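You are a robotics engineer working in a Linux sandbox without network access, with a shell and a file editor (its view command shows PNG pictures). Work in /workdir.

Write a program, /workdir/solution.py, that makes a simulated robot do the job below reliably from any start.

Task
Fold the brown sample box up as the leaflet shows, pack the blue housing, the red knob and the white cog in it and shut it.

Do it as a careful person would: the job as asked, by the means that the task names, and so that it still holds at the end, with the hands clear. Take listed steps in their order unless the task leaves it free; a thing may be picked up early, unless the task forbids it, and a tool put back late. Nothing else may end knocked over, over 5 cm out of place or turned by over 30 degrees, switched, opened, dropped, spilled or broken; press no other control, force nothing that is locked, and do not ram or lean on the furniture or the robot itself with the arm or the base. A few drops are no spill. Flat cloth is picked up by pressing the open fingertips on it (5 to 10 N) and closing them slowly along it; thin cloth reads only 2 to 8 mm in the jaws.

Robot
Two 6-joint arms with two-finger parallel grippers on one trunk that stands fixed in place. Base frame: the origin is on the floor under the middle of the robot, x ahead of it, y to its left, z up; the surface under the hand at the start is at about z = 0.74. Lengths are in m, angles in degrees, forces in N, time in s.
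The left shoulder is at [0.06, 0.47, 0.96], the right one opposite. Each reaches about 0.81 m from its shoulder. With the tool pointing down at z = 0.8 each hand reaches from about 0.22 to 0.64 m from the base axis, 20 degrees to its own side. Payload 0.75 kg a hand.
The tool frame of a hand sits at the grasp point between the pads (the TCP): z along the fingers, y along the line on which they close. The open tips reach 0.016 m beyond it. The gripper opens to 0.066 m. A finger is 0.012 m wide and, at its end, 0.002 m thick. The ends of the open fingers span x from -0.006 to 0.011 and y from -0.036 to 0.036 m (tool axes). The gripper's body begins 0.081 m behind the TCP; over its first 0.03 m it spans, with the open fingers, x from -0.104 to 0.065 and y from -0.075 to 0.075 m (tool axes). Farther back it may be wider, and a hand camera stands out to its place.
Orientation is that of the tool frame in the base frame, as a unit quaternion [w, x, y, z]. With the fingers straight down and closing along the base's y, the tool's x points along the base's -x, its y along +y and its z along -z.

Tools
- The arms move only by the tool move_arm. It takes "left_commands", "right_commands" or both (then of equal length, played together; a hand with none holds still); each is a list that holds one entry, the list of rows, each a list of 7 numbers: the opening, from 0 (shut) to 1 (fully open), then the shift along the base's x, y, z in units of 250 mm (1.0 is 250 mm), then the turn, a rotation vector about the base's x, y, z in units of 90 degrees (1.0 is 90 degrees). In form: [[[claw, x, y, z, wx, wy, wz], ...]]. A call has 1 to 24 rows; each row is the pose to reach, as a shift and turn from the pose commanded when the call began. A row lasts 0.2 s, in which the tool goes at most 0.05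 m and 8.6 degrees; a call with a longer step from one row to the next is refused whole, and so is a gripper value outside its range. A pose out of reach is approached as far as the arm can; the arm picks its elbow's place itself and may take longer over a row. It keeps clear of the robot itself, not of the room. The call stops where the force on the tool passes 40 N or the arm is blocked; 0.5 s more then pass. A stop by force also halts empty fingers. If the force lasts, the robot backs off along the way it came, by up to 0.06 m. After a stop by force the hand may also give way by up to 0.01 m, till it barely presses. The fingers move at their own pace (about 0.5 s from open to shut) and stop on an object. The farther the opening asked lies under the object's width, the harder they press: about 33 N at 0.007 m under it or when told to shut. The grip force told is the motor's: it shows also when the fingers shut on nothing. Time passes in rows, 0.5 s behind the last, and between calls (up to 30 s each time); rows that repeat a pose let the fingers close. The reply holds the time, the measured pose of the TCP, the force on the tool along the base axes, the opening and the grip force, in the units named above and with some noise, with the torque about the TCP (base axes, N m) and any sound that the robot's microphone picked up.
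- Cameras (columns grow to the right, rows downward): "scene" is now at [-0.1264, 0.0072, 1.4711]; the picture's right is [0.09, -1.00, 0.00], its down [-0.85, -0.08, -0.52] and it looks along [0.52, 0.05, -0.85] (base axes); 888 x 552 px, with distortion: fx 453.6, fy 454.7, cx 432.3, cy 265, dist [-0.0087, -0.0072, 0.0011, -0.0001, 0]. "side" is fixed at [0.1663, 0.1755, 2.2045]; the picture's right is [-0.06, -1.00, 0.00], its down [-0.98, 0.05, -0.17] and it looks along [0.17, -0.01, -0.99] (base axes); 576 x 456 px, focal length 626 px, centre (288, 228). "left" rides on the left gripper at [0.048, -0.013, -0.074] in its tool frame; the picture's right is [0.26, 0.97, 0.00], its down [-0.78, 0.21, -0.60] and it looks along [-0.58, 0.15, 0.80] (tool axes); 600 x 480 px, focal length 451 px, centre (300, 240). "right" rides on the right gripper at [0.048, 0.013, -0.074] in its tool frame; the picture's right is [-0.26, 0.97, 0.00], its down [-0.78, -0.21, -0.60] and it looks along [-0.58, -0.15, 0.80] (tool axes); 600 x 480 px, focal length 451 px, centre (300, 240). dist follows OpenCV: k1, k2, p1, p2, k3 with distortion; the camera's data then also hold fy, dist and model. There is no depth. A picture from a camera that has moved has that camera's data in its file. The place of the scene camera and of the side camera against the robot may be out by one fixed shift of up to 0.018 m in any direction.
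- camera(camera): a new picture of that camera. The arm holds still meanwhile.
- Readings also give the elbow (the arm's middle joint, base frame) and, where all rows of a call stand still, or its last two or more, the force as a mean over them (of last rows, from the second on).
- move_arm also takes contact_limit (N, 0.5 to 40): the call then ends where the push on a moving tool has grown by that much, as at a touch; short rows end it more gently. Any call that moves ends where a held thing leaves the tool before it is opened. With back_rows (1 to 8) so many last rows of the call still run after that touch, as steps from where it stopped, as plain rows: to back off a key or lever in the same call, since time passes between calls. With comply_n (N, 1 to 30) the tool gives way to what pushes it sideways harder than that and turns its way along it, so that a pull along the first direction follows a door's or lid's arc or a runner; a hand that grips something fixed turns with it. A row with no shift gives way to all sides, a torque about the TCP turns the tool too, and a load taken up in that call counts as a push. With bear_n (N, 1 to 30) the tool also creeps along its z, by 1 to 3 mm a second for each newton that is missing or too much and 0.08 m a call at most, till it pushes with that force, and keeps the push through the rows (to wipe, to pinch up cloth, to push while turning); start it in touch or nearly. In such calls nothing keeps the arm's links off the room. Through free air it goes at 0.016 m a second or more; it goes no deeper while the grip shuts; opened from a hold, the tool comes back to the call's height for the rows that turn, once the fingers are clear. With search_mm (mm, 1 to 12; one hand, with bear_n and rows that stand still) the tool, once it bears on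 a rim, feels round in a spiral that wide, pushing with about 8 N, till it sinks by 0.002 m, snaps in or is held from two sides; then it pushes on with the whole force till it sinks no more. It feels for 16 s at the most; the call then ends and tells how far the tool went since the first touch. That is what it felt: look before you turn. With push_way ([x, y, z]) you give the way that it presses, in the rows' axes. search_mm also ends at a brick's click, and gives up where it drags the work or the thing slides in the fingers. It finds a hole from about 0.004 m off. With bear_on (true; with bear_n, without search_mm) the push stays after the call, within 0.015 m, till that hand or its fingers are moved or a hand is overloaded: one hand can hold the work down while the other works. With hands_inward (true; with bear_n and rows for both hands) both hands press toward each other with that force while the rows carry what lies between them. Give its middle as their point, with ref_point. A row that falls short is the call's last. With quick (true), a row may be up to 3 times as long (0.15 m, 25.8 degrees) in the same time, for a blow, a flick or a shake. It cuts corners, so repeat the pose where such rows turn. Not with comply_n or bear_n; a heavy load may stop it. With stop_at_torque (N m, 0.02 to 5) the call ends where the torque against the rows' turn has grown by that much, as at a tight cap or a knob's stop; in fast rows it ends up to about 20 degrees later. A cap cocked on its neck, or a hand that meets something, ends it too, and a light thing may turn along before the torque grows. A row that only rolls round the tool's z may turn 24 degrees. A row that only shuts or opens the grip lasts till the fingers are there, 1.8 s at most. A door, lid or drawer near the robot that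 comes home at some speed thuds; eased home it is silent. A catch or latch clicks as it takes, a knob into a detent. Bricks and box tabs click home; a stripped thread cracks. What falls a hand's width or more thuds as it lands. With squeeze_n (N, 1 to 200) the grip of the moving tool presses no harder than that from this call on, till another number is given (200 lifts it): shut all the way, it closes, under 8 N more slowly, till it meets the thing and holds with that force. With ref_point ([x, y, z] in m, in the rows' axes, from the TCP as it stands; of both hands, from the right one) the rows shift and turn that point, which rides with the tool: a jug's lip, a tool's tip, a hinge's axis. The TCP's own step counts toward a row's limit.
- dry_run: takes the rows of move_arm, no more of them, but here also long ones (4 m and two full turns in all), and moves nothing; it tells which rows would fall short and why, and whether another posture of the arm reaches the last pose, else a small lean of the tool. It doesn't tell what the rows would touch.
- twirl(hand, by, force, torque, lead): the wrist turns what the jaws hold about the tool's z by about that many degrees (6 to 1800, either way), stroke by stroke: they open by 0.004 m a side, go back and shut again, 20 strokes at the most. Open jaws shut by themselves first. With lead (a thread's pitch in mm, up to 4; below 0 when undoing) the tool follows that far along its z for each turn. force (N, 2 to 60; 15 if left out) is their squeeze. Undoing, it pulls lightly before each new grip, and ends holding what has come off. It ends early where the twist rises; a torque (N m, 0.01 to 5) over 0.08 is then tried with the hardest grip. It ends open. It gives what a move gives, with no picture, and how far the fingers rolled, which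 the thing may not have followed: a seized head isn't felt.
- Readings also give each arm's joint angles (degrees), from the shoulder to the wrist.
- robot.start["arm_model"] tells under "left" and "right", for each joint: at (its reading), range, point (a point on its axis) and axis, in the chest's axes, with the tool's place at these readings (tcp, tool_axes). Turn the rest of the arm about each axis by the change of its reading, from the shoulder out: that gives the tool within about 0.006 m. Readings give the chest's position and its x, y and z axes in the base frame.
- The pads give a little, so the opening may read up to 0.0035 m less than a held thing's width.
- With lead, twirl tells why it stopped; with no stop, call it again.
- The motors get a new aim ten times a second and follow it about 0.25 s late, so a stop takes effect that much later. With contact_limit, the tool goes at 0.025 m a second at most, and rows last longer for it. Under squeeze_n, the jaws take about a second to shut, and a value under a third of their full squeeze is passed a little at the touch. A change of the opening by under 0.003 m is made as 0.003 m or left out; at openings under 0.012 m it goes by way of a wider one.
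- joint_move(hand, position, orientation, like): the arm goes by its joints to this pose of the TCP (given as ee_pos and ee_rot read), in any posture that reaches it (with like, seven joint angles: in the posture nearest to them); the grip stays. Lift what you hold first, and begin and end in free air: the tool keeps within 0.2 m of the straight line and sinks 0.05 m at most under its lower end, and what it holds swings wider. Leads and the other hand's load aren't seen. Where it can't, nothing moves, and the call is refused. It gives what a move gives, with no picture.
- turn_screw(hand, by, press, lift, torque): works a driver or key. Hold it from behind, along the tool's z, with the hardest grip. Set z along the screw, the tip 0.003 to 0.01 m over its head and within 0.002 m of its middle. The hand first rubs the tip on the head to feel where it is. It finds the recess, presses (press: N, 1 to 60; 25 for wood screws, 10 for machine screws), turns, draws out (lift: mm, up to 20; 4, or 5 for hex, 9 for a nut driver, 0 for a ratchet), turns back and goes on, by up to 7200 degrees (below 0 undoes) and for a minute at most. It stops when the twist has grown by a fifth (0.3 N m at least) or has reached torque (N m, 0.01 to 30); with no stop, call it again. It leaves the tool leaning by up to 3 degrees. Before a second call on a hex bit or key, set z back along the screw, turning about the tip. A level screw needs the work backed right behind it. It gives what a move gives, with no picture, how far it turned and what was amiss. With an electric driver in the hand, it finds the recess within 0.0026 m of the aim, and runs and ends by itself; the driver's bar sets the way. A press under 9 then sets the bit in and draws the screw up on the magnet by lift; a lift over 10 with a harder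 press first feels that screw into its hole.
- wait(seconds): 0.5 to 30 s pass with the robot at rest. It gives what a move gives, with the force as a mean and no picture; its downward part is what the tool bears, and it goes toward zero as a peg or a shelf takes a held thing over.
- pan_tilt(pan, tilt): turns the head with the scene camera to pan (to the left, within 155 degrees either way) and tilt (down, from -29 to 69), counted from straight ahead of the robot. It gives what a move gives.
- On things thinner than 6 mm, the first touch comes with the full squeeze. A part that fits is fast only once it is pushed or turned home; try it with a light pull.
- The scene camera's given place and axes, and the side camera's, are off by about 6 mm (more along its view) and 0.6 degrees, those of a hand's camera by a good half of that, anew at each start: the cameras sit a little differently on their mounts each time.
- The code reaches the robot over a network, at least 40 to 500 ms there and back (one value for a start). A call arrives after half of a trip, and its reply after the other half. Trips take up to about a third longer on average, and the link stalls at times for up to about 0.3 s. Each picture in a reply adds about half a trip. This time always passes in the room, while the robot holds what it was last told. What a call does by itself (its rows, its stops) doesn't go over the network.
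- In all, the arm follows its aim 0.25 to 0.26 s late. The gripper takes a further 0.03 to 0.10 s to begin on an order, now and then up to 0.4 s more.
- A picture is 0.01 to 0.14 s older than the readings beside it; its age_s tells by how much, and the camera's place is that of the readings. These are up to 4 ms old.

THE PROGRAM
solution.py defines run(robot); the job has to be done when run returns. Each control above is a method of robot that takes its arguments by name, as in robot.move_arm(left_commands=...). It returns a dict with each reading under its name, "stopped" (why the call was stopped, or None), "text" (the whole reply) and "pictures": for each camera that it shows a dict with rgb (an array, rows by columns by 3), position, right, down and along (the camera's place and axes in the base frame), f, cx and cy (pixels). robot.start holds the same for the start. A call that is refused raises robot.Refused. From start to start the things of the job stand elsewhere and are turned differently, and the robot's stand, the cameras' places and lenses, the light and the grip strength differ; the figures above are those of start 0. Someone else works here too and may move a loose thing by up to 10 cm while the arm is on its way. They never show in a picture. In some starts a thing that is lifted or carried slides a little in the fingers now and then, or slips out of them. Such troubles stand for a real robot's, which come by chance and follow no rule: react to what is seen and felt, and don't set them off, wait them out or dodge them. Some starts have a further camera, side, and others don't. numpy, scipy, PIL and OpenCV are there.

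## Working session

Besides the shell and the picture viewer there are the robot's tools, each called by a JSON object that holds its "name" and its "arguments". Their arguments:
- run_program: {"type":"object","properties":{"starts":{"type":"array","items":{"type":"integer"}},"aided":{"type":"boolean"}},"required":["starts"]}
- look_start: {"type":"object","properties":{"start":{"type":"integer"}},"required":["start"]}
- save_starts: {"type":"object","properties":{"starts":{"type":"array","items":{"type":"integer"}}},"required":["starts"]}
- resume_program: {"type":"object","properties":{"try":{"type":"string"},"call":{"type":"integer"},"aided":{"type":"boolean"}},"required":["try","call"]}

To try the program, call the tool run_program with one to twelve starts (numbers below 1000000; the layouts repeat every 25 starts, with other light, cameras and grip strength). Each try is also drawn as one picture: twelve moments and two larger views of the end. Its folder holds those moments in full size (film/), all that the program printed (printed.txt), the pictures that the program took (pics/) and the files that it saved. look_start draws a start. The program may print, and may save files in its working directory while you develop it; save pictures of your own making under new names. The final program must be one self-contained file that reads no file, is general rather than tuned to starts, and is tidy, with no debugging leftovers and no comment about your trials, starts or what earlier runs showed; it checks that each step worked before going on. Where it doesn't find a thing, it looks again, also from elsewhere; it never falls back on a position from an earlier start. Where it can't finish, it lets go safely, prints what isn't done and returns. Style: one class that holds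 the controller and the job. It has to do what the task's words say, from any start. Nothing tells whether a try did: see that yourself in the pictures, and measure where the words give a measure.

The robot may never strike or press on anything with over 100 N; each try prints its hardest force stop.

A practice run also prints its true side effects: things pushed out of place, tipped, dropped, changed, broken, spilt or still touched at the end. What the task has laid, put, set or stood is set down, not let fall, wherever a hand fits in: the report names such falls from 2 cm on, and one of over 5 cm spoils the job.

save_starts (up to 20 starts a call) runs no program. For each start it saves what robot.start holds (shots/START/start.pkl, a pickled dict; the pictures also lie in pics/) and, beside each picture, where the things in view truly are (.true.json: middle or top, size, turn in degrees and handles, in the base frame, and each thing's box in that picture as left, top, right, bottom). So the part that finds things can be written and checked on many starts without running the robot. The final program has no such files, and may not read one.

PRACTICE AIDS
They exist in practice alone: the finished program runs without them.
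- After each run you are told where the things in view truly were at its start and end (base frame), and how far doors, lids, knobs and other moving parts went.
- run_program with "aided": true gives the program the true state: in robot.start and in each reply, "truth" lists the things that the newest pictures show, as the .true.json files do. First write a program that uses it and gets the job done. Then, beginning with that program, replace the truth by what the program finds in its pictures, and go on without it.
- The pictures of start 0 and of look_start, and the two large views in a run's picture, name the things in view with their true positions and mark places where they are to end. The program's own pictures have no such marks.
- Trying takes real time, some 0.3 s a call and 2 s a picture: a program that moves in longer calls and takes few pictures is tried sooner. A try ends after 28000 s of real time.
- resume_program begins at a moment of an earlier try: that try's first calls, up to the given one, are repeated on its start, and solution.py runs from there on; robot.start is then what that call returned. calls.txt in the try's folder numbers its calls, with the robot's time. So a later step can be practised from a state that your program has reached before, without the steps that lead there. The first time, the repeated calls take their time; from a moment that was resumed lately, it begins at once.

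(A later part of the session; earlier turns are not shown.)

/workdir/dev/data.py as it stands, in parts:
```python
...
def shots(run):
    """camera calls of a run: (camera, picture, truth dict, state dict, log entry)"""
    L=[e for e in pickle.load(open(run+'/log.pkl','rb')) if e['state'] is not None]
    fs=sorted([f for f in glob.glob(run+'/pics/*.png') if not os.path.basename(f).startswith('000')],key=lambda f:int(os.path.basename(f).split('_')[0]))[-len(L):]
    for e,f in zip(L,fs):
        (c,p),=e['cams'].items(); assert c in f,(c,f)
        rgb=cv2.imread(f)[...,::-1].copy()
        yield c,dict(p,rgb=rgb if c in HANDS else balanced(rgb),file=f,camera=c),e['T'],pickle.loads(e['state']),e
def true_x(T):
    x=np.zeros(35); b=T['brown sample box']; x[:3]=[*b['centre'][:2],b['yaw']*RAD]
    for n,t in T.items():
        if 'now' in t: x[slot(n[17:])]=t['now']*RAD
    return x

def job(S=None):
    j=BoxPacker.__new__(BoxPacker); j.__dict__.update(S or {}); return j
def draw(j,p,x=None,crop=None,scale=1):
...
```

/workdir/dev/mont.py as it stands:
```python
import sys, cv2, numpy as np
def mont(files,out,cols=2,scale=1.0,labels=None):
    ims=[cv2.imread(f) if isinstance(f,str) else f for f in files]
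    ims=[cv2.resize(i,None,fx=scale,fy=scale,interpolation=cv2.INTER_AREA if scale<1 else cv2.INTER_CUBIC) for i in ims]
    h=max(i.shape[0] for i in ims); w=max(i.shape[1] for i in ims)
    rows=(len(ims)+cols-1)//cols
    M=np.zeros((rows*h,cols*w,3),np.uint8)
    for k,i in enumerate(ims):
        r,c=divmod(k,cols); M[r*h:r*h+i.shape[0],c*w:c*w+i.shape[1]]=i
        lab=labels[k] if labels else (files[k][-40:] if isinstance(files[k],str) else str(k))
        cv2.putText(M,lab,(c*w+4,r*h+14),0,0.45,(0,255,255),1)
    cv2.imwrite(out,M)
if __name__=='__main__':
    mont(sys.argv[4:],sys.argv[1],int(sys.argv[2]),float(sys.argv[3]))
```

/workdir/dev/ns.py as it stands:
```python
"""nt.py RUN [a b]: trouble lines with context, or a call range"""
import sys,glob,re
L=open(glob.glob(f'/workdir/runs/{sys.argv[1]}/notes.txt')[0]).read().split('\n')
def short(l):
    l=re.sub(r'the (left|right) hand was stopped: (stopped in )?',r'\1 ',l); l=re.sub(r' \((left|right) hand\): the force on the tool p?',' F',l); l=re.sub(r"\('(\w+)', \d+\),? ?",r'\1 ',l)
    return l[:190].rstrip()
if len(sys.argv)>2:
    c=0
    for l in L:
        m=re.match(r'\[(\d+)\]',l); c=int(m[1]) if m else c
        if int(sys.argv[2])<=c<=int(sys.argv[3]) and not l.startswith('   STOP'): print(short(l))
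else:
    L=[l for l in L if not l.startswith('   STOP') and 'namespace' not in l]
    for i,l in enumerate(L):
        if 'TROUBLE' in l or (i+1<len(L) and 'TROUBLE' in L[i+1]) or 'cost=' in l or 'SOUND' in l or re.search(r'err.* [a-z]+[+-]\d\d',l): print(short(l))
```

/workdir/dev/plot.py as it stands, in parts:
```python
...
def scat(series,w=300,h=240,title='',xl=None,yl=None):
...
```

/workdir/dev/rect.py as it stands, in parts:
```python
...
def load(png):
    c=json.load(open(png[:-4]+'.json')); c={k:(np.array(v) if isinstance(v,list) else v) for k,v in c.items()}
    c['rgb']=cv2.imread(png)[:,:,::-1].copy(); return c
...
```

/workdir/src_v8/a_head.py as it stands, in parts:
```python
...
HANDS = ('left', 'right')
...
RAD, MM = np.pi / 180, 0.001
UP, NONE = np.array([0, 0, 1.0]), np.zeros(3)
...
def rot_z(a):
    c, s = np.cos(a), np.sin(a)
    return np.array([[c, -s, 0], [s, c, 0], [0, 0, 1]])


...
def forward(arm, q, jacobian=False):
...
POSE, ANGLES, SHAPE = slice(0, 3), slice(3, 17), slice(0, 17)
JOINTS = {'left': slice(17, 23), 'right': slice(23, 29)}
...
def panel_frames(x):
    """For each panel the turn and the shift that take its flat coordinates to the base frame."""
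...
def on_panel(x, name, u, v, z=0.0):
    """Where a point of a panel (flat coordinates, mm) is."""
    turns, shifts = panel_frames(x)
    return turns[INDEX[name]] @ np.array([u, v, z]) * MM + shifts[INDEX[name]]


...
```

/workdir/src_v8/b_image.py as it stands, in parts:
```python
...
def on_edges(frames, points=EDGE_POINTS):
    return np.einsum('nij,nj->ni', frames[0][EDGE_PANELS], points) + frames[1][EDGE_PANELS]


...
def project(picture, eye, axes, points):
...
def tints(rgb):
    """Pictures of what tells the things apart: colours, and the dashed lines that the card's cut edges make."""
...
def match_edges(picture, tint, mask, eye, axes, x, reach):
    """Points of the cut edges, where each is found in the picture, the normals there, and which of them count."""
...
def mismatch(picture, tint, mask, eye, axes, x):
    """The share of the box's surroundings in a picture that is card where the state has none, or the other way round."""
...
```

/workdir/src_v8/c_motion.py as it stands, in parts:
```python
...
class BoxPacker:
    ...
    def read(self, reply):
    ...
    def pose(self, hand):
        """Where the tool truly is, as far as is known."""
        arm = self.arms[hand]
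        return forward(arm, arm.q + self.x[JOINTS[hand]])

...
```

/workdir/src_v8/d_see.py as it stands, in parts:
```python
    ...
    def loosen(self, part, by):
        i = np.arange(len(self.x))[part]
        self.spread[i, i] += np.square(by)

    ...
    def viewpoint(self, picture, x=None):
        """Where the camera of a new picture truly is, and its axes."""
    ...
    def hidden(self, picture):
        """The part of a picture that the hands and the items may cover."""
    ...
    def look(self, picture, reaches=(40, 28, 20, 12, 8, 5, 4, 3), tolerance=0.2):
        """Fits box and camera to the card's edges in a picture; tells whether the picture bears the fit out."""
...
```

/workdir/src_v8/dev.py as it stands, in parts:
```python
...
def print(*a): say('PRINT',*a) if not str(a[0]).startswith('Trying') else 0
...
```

```bash
cd /workdir; for s in 26 27 29 31 35 37 25 33 36; do echo "-- $s $(tail -1 runs/074_start$s/notes.txt)"; grep -h "TROUBLE" runs/074_start$s/notes.txt | cut -c1-200; done; echo; cut -c1-190 runs/074_start28/notes.txt | grep -v "nudge" | head -60
```

```text
-- 26 PRINT The box is folded, packed and shut.
-- 27 PRINT The box is folded, packed and shut.
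-- 29 PRINT The box is folded, packed and shut.
-- 31 PRINT The box is folded, packed and shut.
[758] TROUBLE  row 5 (right):  40 N  <swing_lid> l:e0,0,0 F-0,2,-0 w50 r:e0,0,0 F8,9,3 w0 lid=40 lw=79 @384,30,-180 t11 
-- 35 PRINT The box is folded, packed and shut.
-- 37 PRINT The box is folded, packed and shut.
-- 25 PRINT The box is folded, packed and shut.
[82] TROUBLE the cog was not caught <fold_side bring make_room transfer> r:e1,0,1 F-10,-5,3 w0 @429,12,21 
-- 33 PRINT The box is folded, packed and shut.
-- 36 PRINT The box is folded, packed and shut.

[6] survey @305,-75,-33 err -8,1,0.6  w0.01
[13] survey @305,-75,-33 err 2,-4,0.2  w0.02
[14] survey @305,-75,-33 err 2,-4,0.2  w0.02
== 1 [14] find the box
[21] floor -0 r:e-3,-0,-0 F-3,-2,14 w66 @305,-75,-33 
[23] gripped r:e-4,-0,-1 F3,2,-1 w32 @305,-75,-33 
[29] set down r:e-2,1,-1 F-1,0,3 w32 @305,-75,-33 
[34] survey @305,-75,-33 err 2,-4,0.2  w0.02
[51] survey @339,-48,-20 err 1,-3,-0.5  w0.02
   STOP move_arm stopped in row 2 (left hand): the force on the tool passed its limit at 40 N (the readings
[57] TROUBLE  row 2 (left):  40 N  <fold_side fold_flap lift prise reach_edge hold_down settle go> l:e0,0,0 F-2,2,1 w0 @339,-48,-20 
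[63] survey @339,-48,-20 err 0,-4,-0.9  w0.02
   item housing scene [  6. -11.] [0.46 0.44 0.75]
[82] survey @366,-16,-8 err 0,-5,-0.9  w0.03
[96] at edge l:e2,-0,3 F-5,-0,20 w0 r:e0,-1,0 F16,7,-2 w66 @366,-16,-8 
[97] pressed l:e1,-0,4 F-5,0,19 w0 r:e-1,-1,0 F28,6,-2 w66 @366,-16,-8 
[98] prised l:e1,-0,4 F-5,0,20 w0 r:e-4,-1,3 F26,4,-1 w66 rs=33 @366,-16,-8 
[104] survey rs=11 @366,-16,-8 err -1,-5,-0.8  w0.03
   STOP move_arm stopped in row 4 (left hand): the force on the tool passed its limit at 40 N (the readings
[111] TROUBLE  row 4 (left):  40 N  <fold_side fold_flap sweep reach_edge hold_down> l:e0,0,0 F-0,1,1 w0 @366,-16,-8 
   item housing scene [  8. -11.] [0.46 0.44 0.75]
[117] survey @366,-16,-8 err 0,-6,-0.9  w0.03
   STOP move_arm stopped in row 3 (left hand): the force on the tool passed its limit at 40 N (the readings
[124] TROUBLE  row 3 (left):  40 N  <fold_side fold_flap sweep reach_edge hold_down> l:e0,0,0 F-0,2,3 w0 @366,-16,-8 
   item housing scene [  7. -12.] [0.46 0.44 0.75]
[130] survey @366,-16,-8 err 1,-6,-0.9  w0.03
   STOP move_arm stopped in row 3 (left hand): the force on the tool passed its limit at 43 N (the readings
[138] TROUBLE  row 3 (left):  43 N  <fold_side fold_flap sweep reach_edge hold_down> l:e0,0,0 F-0,1,1 w0 @366,-17,-8 
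   item housing scene [ 10. -12.] [0.46 0.44 0.75]
[144] survey @366,-17,-8 err 1,-6,-1.0  w0.03
   STOP move_arm stopped in row 2 (left hand): the force on the tool passed its limit at 40 N (the readings
[151] TROUBLE  row 2 (left):  40 N  <fold_side fold_flap sweep reach_edge hold_down settle go> l:e0,0,0 F1,-1,2 w0 @367,-17,-8 
   item housing scene [ 10. -12.] [0.46 0.44 0.75]
[157] survey @367,-17,-8 err 1,-6,-1.1  w0.03
    reach_edge right side=1 alon=-40 lean=-15 ramp=-7 tilt=0 cost=1.16 | left turn=-40 lean=35 roll=0 base u=-30 v=60 cost=3.69
   STOP move_arm stopped in row 4 (left hand): the force on the tool passed its limit at 51 N (the readings
[165] TROUBLE  row 4 (left):  51 N  <fold_side fold_flap sweep reach_edge hold_down> l:e0,0,0 F-2,3,10 w0 @367,-18,-8 
   item housing scene [  9. -12.] [0.46 0.44 0.75]
[171] survey @367,-18,-8 err 2,-6,-1.1  w0.03
    reach_edge right side=1 alon=-40 lean=-15 ramp=-7 tilt=0 cost=1.87 | left turn=-40 lean=35 roll=0 base u=-30 v=60 cost=5.31
   STOP move_arm stopped in row 4 (left hand): the force on the tool passed its limit at 43 N (the readings
[179] TROUBLE  row 4 (left):  43 N  <fold_side fold_flap sweep reach_edge hold_down> l:e0,0,0 F-1,1,4 w0 @368,-19,-8 
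   item housing scene [ 11. -12.] [0.46 0.44 0.75]
[185] survey @368,-19,-8 err 2,-6,-1.1  w0.03
    reach_edge right side=1 alon=-60 lean=-15 ramp=-14 tilt=0 cost=3.02 | left turn=0 lean=15 roll=-45 base u=-50 v=60 cost=6.44
   STOP move_arm stopped in row 4 (left hand): the force on the tool passed its limit at 63 N (the readings
[193] TROUBLE  row 4 (left):  63 N  <fold_side fold_flap sweep reach_edge hold_down> l:e0,0,0 F-1,3,3 w0 @368,-19,-8 
PRINT Not done: fold one side, fold the other side, fold the left front ear, fold the right front ear, fold the left back ear, fold the right back ear, lock the front wall, fold the left lid
```

```bash
cd /workdir && cat dev/lg.py dev/tx.py; python3 dev/lg.py 074_start28 53 58 left;  python3 dev/lg.py 074_start28 83 90 left; python3 dev/lg.py 074_start28 105 112 left; python3 dev/tx.py 074_start28 left 57 111 193 | cut -c1-600
```

```text
import sys,pickle,glob,numpy as np
from scipy.spatial.transform import Rotation as Ro
d=glob.glob(f'/workdir/runs/{sys.argv[1]}*')[0]; L=pickle.load(open(d+'/log.pkl','rb')); a,b=int(sys.argv[2]),int(sys.argv[3]); h=sys.argv[4]
SH={'left front ear':'lfe','right front ear':'rfe','left back ear':'lbe','right back ear':'rbe','left side':'ls','right side':'rs','front wall':'fw','wall top':'wt','inner wall':'iw','back wall':'bw','lid':'lid','left lid wing':'lw','right lid wing':'rw','lid flap':'fl'}
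last={}
for l in L:
    if not a<=l['call']<=b: continue
    T=l['T']; ang={SH[n[17:]]:t['now'] for n,t in T.items() if 'now' in t}; ch=' '.join(f'{k}={v:.1f}' for k,v in ang.items() if abs(v-last.get(k,0))>.6); last.update({k:v for k,v in ang.items() if abs(v-last.get(k,0))>.6}); B=T['brown sample box']
    s=f"{l['call']} "
    if h+'_ee_pos' in l: s+=f"{np.round(np.array(l[h+'_ee_pos'])*1e3,1).tolist()} F{np.round(l[h+'_force']).astype(int).tolist()} w{l[h+'_gripper_width']*1e3:.1f} g{l[h+'_finger_force']:.0f}"
    else: s+=' '.join(l['cams'])
    print(s,ch,f"@{B['centre'][0]*1e3:.0f},{B['centre'][1]*1e3:.0f},{B['yaw']:.0f}",B['tilt'] or '')
import sys,pickle,glob
d=glob.glob(f'/workdir/runs/{sys.argv[1]}')[0]; L=pickle.load(open(d+'/log.pkl','rb')); h=sys.argv[2]; o={'left':'right','right':'left'}[h]
for l in L:
    if str(l['call']) in sys.argv[3:]:
        print(l['call'],' | '.join(t.replace(h+'_','').replace('out of reach, approached as far as the arm can','OOR').replace('(the readings are from after the stop); the commanded pose is now the measured one','') for t in l['text'].split('\n') if not any(t.startswith(k) for k in('chest','head','truth','time',o+'_',h+'_m',h+'_el',h+'_ee_rot',h+'_fi',h+'_g','stops so',h+' joints allow')))[:600])
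53 [289.1, -43.2, 791.9] F[2, -2, 3] w0.0 g25  @339,-48,-20 
54 left  @339,-48,-20 
55 [280.3, -41.3, 764.6] F[-2, 6, 13] w0.0 g26  @339,-48,-20 
56 [280.4, -41.5, 764.3] F[-8, 20, 24] w0.0 g26  @339,-48,-20 
57 [280.6, -42.7, 764.6] F[-2, 2, 1] w0.0 g0  @339,-48,-20 
58 [278.0, -44.5, 764.8] F[3, 0, -3] w0.0 g0  @339,-48,-20 
83 [306.2, -58.6, 773.3] F[-2, 6, 5] w0.0 g0  @366,-16,-8 
84 [317.9, -59.3, 793.1] F[3, -9, -7] w0.0 g0  @366,-16,-8 
85 left  @366,-16,-8 
86 [319.1, -63.4, 769.1] F[-4, 12, 4] w0.0 g0  @366,-16,-8 
87 [320.3, -60.8, 766.1] F[-1, 1, 2] w0.0 g0  @366,-16,-8 
88 [321.0, -61.4, 762.2] F[-3, 6, 29] w0.0 g0  @366,-16,-8 
89 [321.0, -61.3, 762.3] F[2, -9, 19] w0.0 g0  @366,-16,-8 
90 [321.0, -61.4, 762.3] F[1, -4, 22] w0.0 g0  @366,-16,-8 
105 [305.7, -22.2, 790.5] F[-6, 9, 5] w0.0 g0 rs=11.3 @366,-16,-8 
106 [304.3, -23.4, 791.1] F[-8, 8, 5] w0.0 g0  @366,-16,-8 
107 left  @366,-16,-8 
108 [304.0, -25.6, 764.6] F[-6, 11, 9] w0.0 g0  @366,-16,-8 
109 [304.1, -25.7, 764.5] F[-7, 8, 10] w0.0 g0  @366,-16,-8 
110 [304.2, -25.8, 764.3] F[5, -2, 11] w0.0 g0  @366,-16,-8 
111 [304.8, -27.2, 764.3] F[0, 1, 1] w0.0 g0  @366,-16,-8 
112 [305.2, -30.1, 772.2] F[5, -5, -9] w0.0 g0  @366,-16,-8 
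57 ee_pos: [0.2806, -0.0427, 0.7646] | force: [-1.7, 1.5, 1.1] | joint angles: [55.4, 45.8, 0.0, 90.6, 70.6, 35.8, -114.4] | stopped in row 2 (left hand): the force on the tool passed its limit at 40 N 
111 ee_pos: [0.3048, -0.0272, 0.7643] | force: [-0.3, 1.0, 1.1] | joint angles: [52.1, 45.6, 0.0, 91.7, 72.4, 36.2, -117.8] | stopped in row 4 (left hand): the force on the tool passed its limit at 40 N 
193 ee_pos: [0.3274, 0.0523, 0.761] | force: [-1.2, 3.3, 3.2] | joint angles: [58.1, 38.1, 0.0, 94.6, -2.9, 34.8, 39.8] | stopped in row 4 (left hand): the force on the tool passed its limit at 63 N 
```

```bash
cd /workdir && python3 - <<'EOF'
exec(open('/workdir/dev/data.py').read())
ims=[]
for c,p,T,S,e in shots('runs/074_start28'):
    if c=='left':
        j=job(S); a=j.arms['left']; x0=j.x[JOINTS['left']].copy(); ok=j.look(p) if e['call']>10 else None
        print(e['call'],(x0/RAD).round(1),(j.x[JOINTS['left']]/RAD).round(1),ok,round(j.wrong,3),(a.mount[0]*1e3).round(1),(j.pose('left')[0]*1e3).round())
        if e['call'] in (55,86,108,107,109,54,56,85,87): ims.append(draw(j,p))
mont(ims[:3],'v/m.png',3,0.7)
EOF
```

```text
Traceback (most recent call last):
  File "<stdin>", line 6, in <module>
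AttributeError: 'BoxPacker' object has no attribute 'wrong'. Did you mean: 'bring'?
```

```bash
cd /workdir && cat dev/data.py | head -40; TRIES=8 python3 - <<'EOF'
exec(open('/workdir/dev/data.py').read())
ims=[]
for c,p,T,S,e in shots('runs/074_start28'):
    if c=='left' and e['call']<140:
        j=job(S); a=j.arms['left']; x0=j.x[JOINTS['left']].copy(); z0=j.pose('left')[0]*1e3; ok=j.look(p) if e['call']>10 else None
        print(e['call'],(x0/RAD).round(1),(j.x[JOINTS['left']]/RAD).round(1),ok,(a.mount[0]*1e3).round(1),z0.round(),(j.pose('left')[0]*1e3).round(),(a.read[0]*1e3).round())
        if e['call'] in (54,85,107): ims.append(draw(j,p))
mont(ims[:3],'v/m.png',3,0.7)
EOF
```

```text
import sys,glob,pickle,json,os
sys.path.insert(0,'/workdir/dev')
exec(''.join(open(f).read() for f in sorted(glob.glob('/workdir/src/[a-f]_*.py'))))
from mont import mont
np.set_printoptions(suppress=True,linewidth=200,precision=3)
def shots(run):
    """camera calls of a run: (camera, picture, truth dict, state dict, log entry)"""
    L=[e for e in pickle.load(open(run+'/log.pkl','rb')) if e['state'] is not None]
    fs=sorted([f for f in glob.glob(run+'/pics/*.png') if not os.path.basename(f).startswith('000')],key=lambda f:int(os.path.basename(f).split('_')[0]))[-len(L):]
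    for e,f in zip(L,fs):
        (c,p),=e['cams'].items(); assert c in f,(c,f)
        rgb=cv2.imread(f)[...,::-1].copy()
        yield c,dict(p,rgb=rgb if c in HANDS else balanced(rgb),file=f,camera=c),e['T'],pickle.loads(e['state']),e
def true_x(T):
    x=np.zeros(35); b=T['brown sample box']; x[:3]=[*b['centre'][:2],b['yaw']*RAD]
    for n,t in T.items():
        if 'now' in t: x[slot(n[17:])]=t['now']*RAD
    return x

def job(S=None):
    j=BoxPacker.__new__(BoxPacker); j.__dict__.update(S or {}); return j
def draw(j,p,x=None,crop=None,scale=1):
    x=j.x if x is None else x; eye,axes=j.viewpoint(p,x); fr=panel_frames(x); rim=on_edges(fr)
    ok=(first_hit(fr,eye,rim)[0]>.97)&((rim-eye)@axes[:,2]>.02); px=project(p,eye,axes,rim)[ok]
    im=np.clip(p['rgb'],0,255).astype(np.uint8)[...,::-1]
    if p['camera']=='scene':
        c=project(p,eye,axes,on_panel(x,'base',0,60)[None])[0].astype(int); o=np.array([max(c[0]-150,0),max(c[1]-120,0)])
        im=cv2.resize(im[o[1]:o[1]+200,o[0]:o[0]+300],None,fx=2,fy=2,interpolation=cv2.INTER_CUBIC); px=(px-o+.5)*2-.5
    im=im.copy()
    for q in px[np.abs(px).max(1)<3000]: cv2.circle(im,(int(round(q[0])),int(round(q[1]))),0 if p['camera']=='scene' else 2,(0,255,0),-1)
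    return im
SH={'left front ear':'lfe','right front ear':'rfe','left back ear':'lbe','right back ear':'rbe','left side':'ls','right side':'rs','front wall':'fw','wall top':'wt','inner wall':'iw','back wall':'bw','lid':'lid','left lid wing':'lw','right lid wing':'rw','lid flap':'fl'}
8 [0. 0. 0. 0. 0. 0.] [0. 0. 0. 0. 0. 0.] None [ 48.3 -13.  -74.1] [361.  27. 831.] [361.  27. 831.] [361.  27. 831.]
54 [-0.1 -0.5  0.  -0.7  0.3 -6.3] [ 1.  -0.6 -0.4 -2.2  0.2 -3.4] True [ 47.5 -16.5 -78.5] [288. -46. 798.] [300. -46. 803.] [289. -43. 792.]
85 [ 0.9 -0.6 -0.4 -2.2  0.2 -3.4] [ 0.9 -0.2 -0.4 -3.1  0.1 -3.7] True [ 47.5 -16.5 -78.5] [324. -58. 799.] [321. -56. 793.] [318. -59. 793.]
107 [ 0.9 -0.2 -0.4 -3.1  0.2 -3.7] [ 1.  -0.1 -0.2 -3.  -0.6 -3.7] True [ 47.5 -16.5 -78.5] [314. -27. 799.] [316. -25. 797.] [304. -23. 791.]
120 [ 1.  -0.1 -0.2 -3.  -0.6 -3.7] [ 1.  -0.4 -0.5 -3.2 -0.8 -3.1] True [ 47.5 -16.5 -78.5] [318.  -7. 799.] [320. -10. 804.] [305.  -6. 794.]
134 [ 1.  -0.4 -0.5 -3.2 -0.8 -3.1] [ 0.9 -0.5 -0.5 -3.1 -1.1 -3.2] True [ 47.5 -16.5 -78.5] [319.  -7. 799.] [320.  -7. 799.] [304.  -3. 789.]
```

View /workdir/v/m.png

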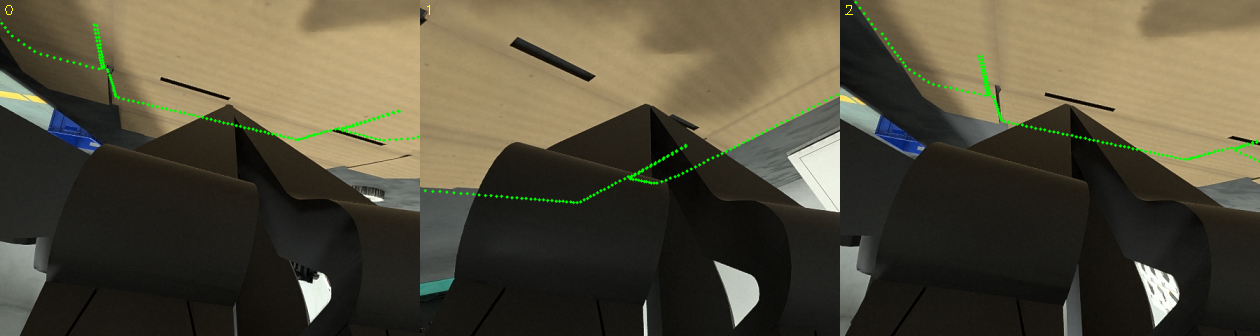

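```bash
cd /workdir && nproc && cat > dev/t_fit.py <<'EOF'
"""refit every hand look with the true box and a loose prior"""
exec(open('/workdir/dev/data.py').read())
from multiprocessing import Pool
import copy
def quality(j,p):
    tint,mask=tints(p['rgb']),j.hidden(p); eye,axes=j.viewpoint(p)
    pts,found,nrm,seen=match_edges(p,tint,mask,eye,axes,j.x,4)
    r=((project(p,eye,axes,on_edges(panel_frames(j.x),pts))-found)*nrm).sum(1)[seen]
    return int((np.abs(r)<1.5).sum()),mismatch(p,tint,mask,eye,axes,j.x)
def one(run):
    out=[]; first={}
    L=pickle.load(open(run+'/log.pkl','rb'))
    sh=list(shots(run))
    for i,(c,p,T,S,e) in enumerate(sh):
        if c not in HANDS or 'brown sample box' not in T or e['call']<13 or i+1>=len(sh): continue
        j=job(copy.deepcopy(S)); j.loosen(POSE,0)
        ok=j.look(p); n0,m0=quality(j,p)
        rel0=(j.pose(c)[0]-on_panel(j.x,'base',0,0))@rot_z(j.x[2]); x0=j.x.copy()
        best=None
        for k,reach in enumerate([(70,55,40,28,20,12,8,5,4,3),(12,8,5,4,3),(40,28,20,12,8,5,4,3)]):
            t=job(copy.deepcopy(S)); t.x[SHAPE]=true_x(T)[SHAPE]
            if k==1: t.x[JOINTS[c]]=x0[JOINTS[c]]
            t.spread=np.diag(np.r_[[1e-4]*17,[0.012,0.012,0.012,0.03,0.03,0.05]*2,[.01]*6]**2)
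            t.look(p,reach,1); q=quality(t,p)
            if best is None or q[0]>best[0][0]: best=q,t
        (n1,m1),t=best
        rel1=(t.pose(c)[0]-on_panel(t.x,'base',0,0))@rot_z(t.x[2])
        J=forward(t.arms[c],t.arms[c].q,True)[:3]; sd=np.sqrt(np.diag(J@t.spread[JOINTS[c],JOINTS[c]]@J.T))
        out.append(dict(run=run,call=e['call'],hand=c,q=t.arms[c].q,off=t.x[JOINTS[c]],sdq=np.sqrt(np.diag(t.spread)[JOINTS[c]]),cov=t.spread[JOINTS[c],JOINTS[c]],est=x0[JOINTS[c]],d=rel0-rel1,sd=sd,n0=n0,n1=n1,m0=m0,m1=m1,w=t.arms[c].width,ok=ok))
    return out
if __name__=='__main__':
    with Pool(4) as P: R=sum(P.map(one,sorted(glob.glob('runs/074_*'))),[])
    pickle.dump(R,open('/tmp/fit.pkl','wb')); print(len(R))
EOF
export OMP_NUM_THREADS=1 OPENBLAS_NUM_THREADS=1; time python3 dev/t_fit.py
```

```text
2
545
real	3m5.623s
user	5m17.717s
sys	0m9.662s
```

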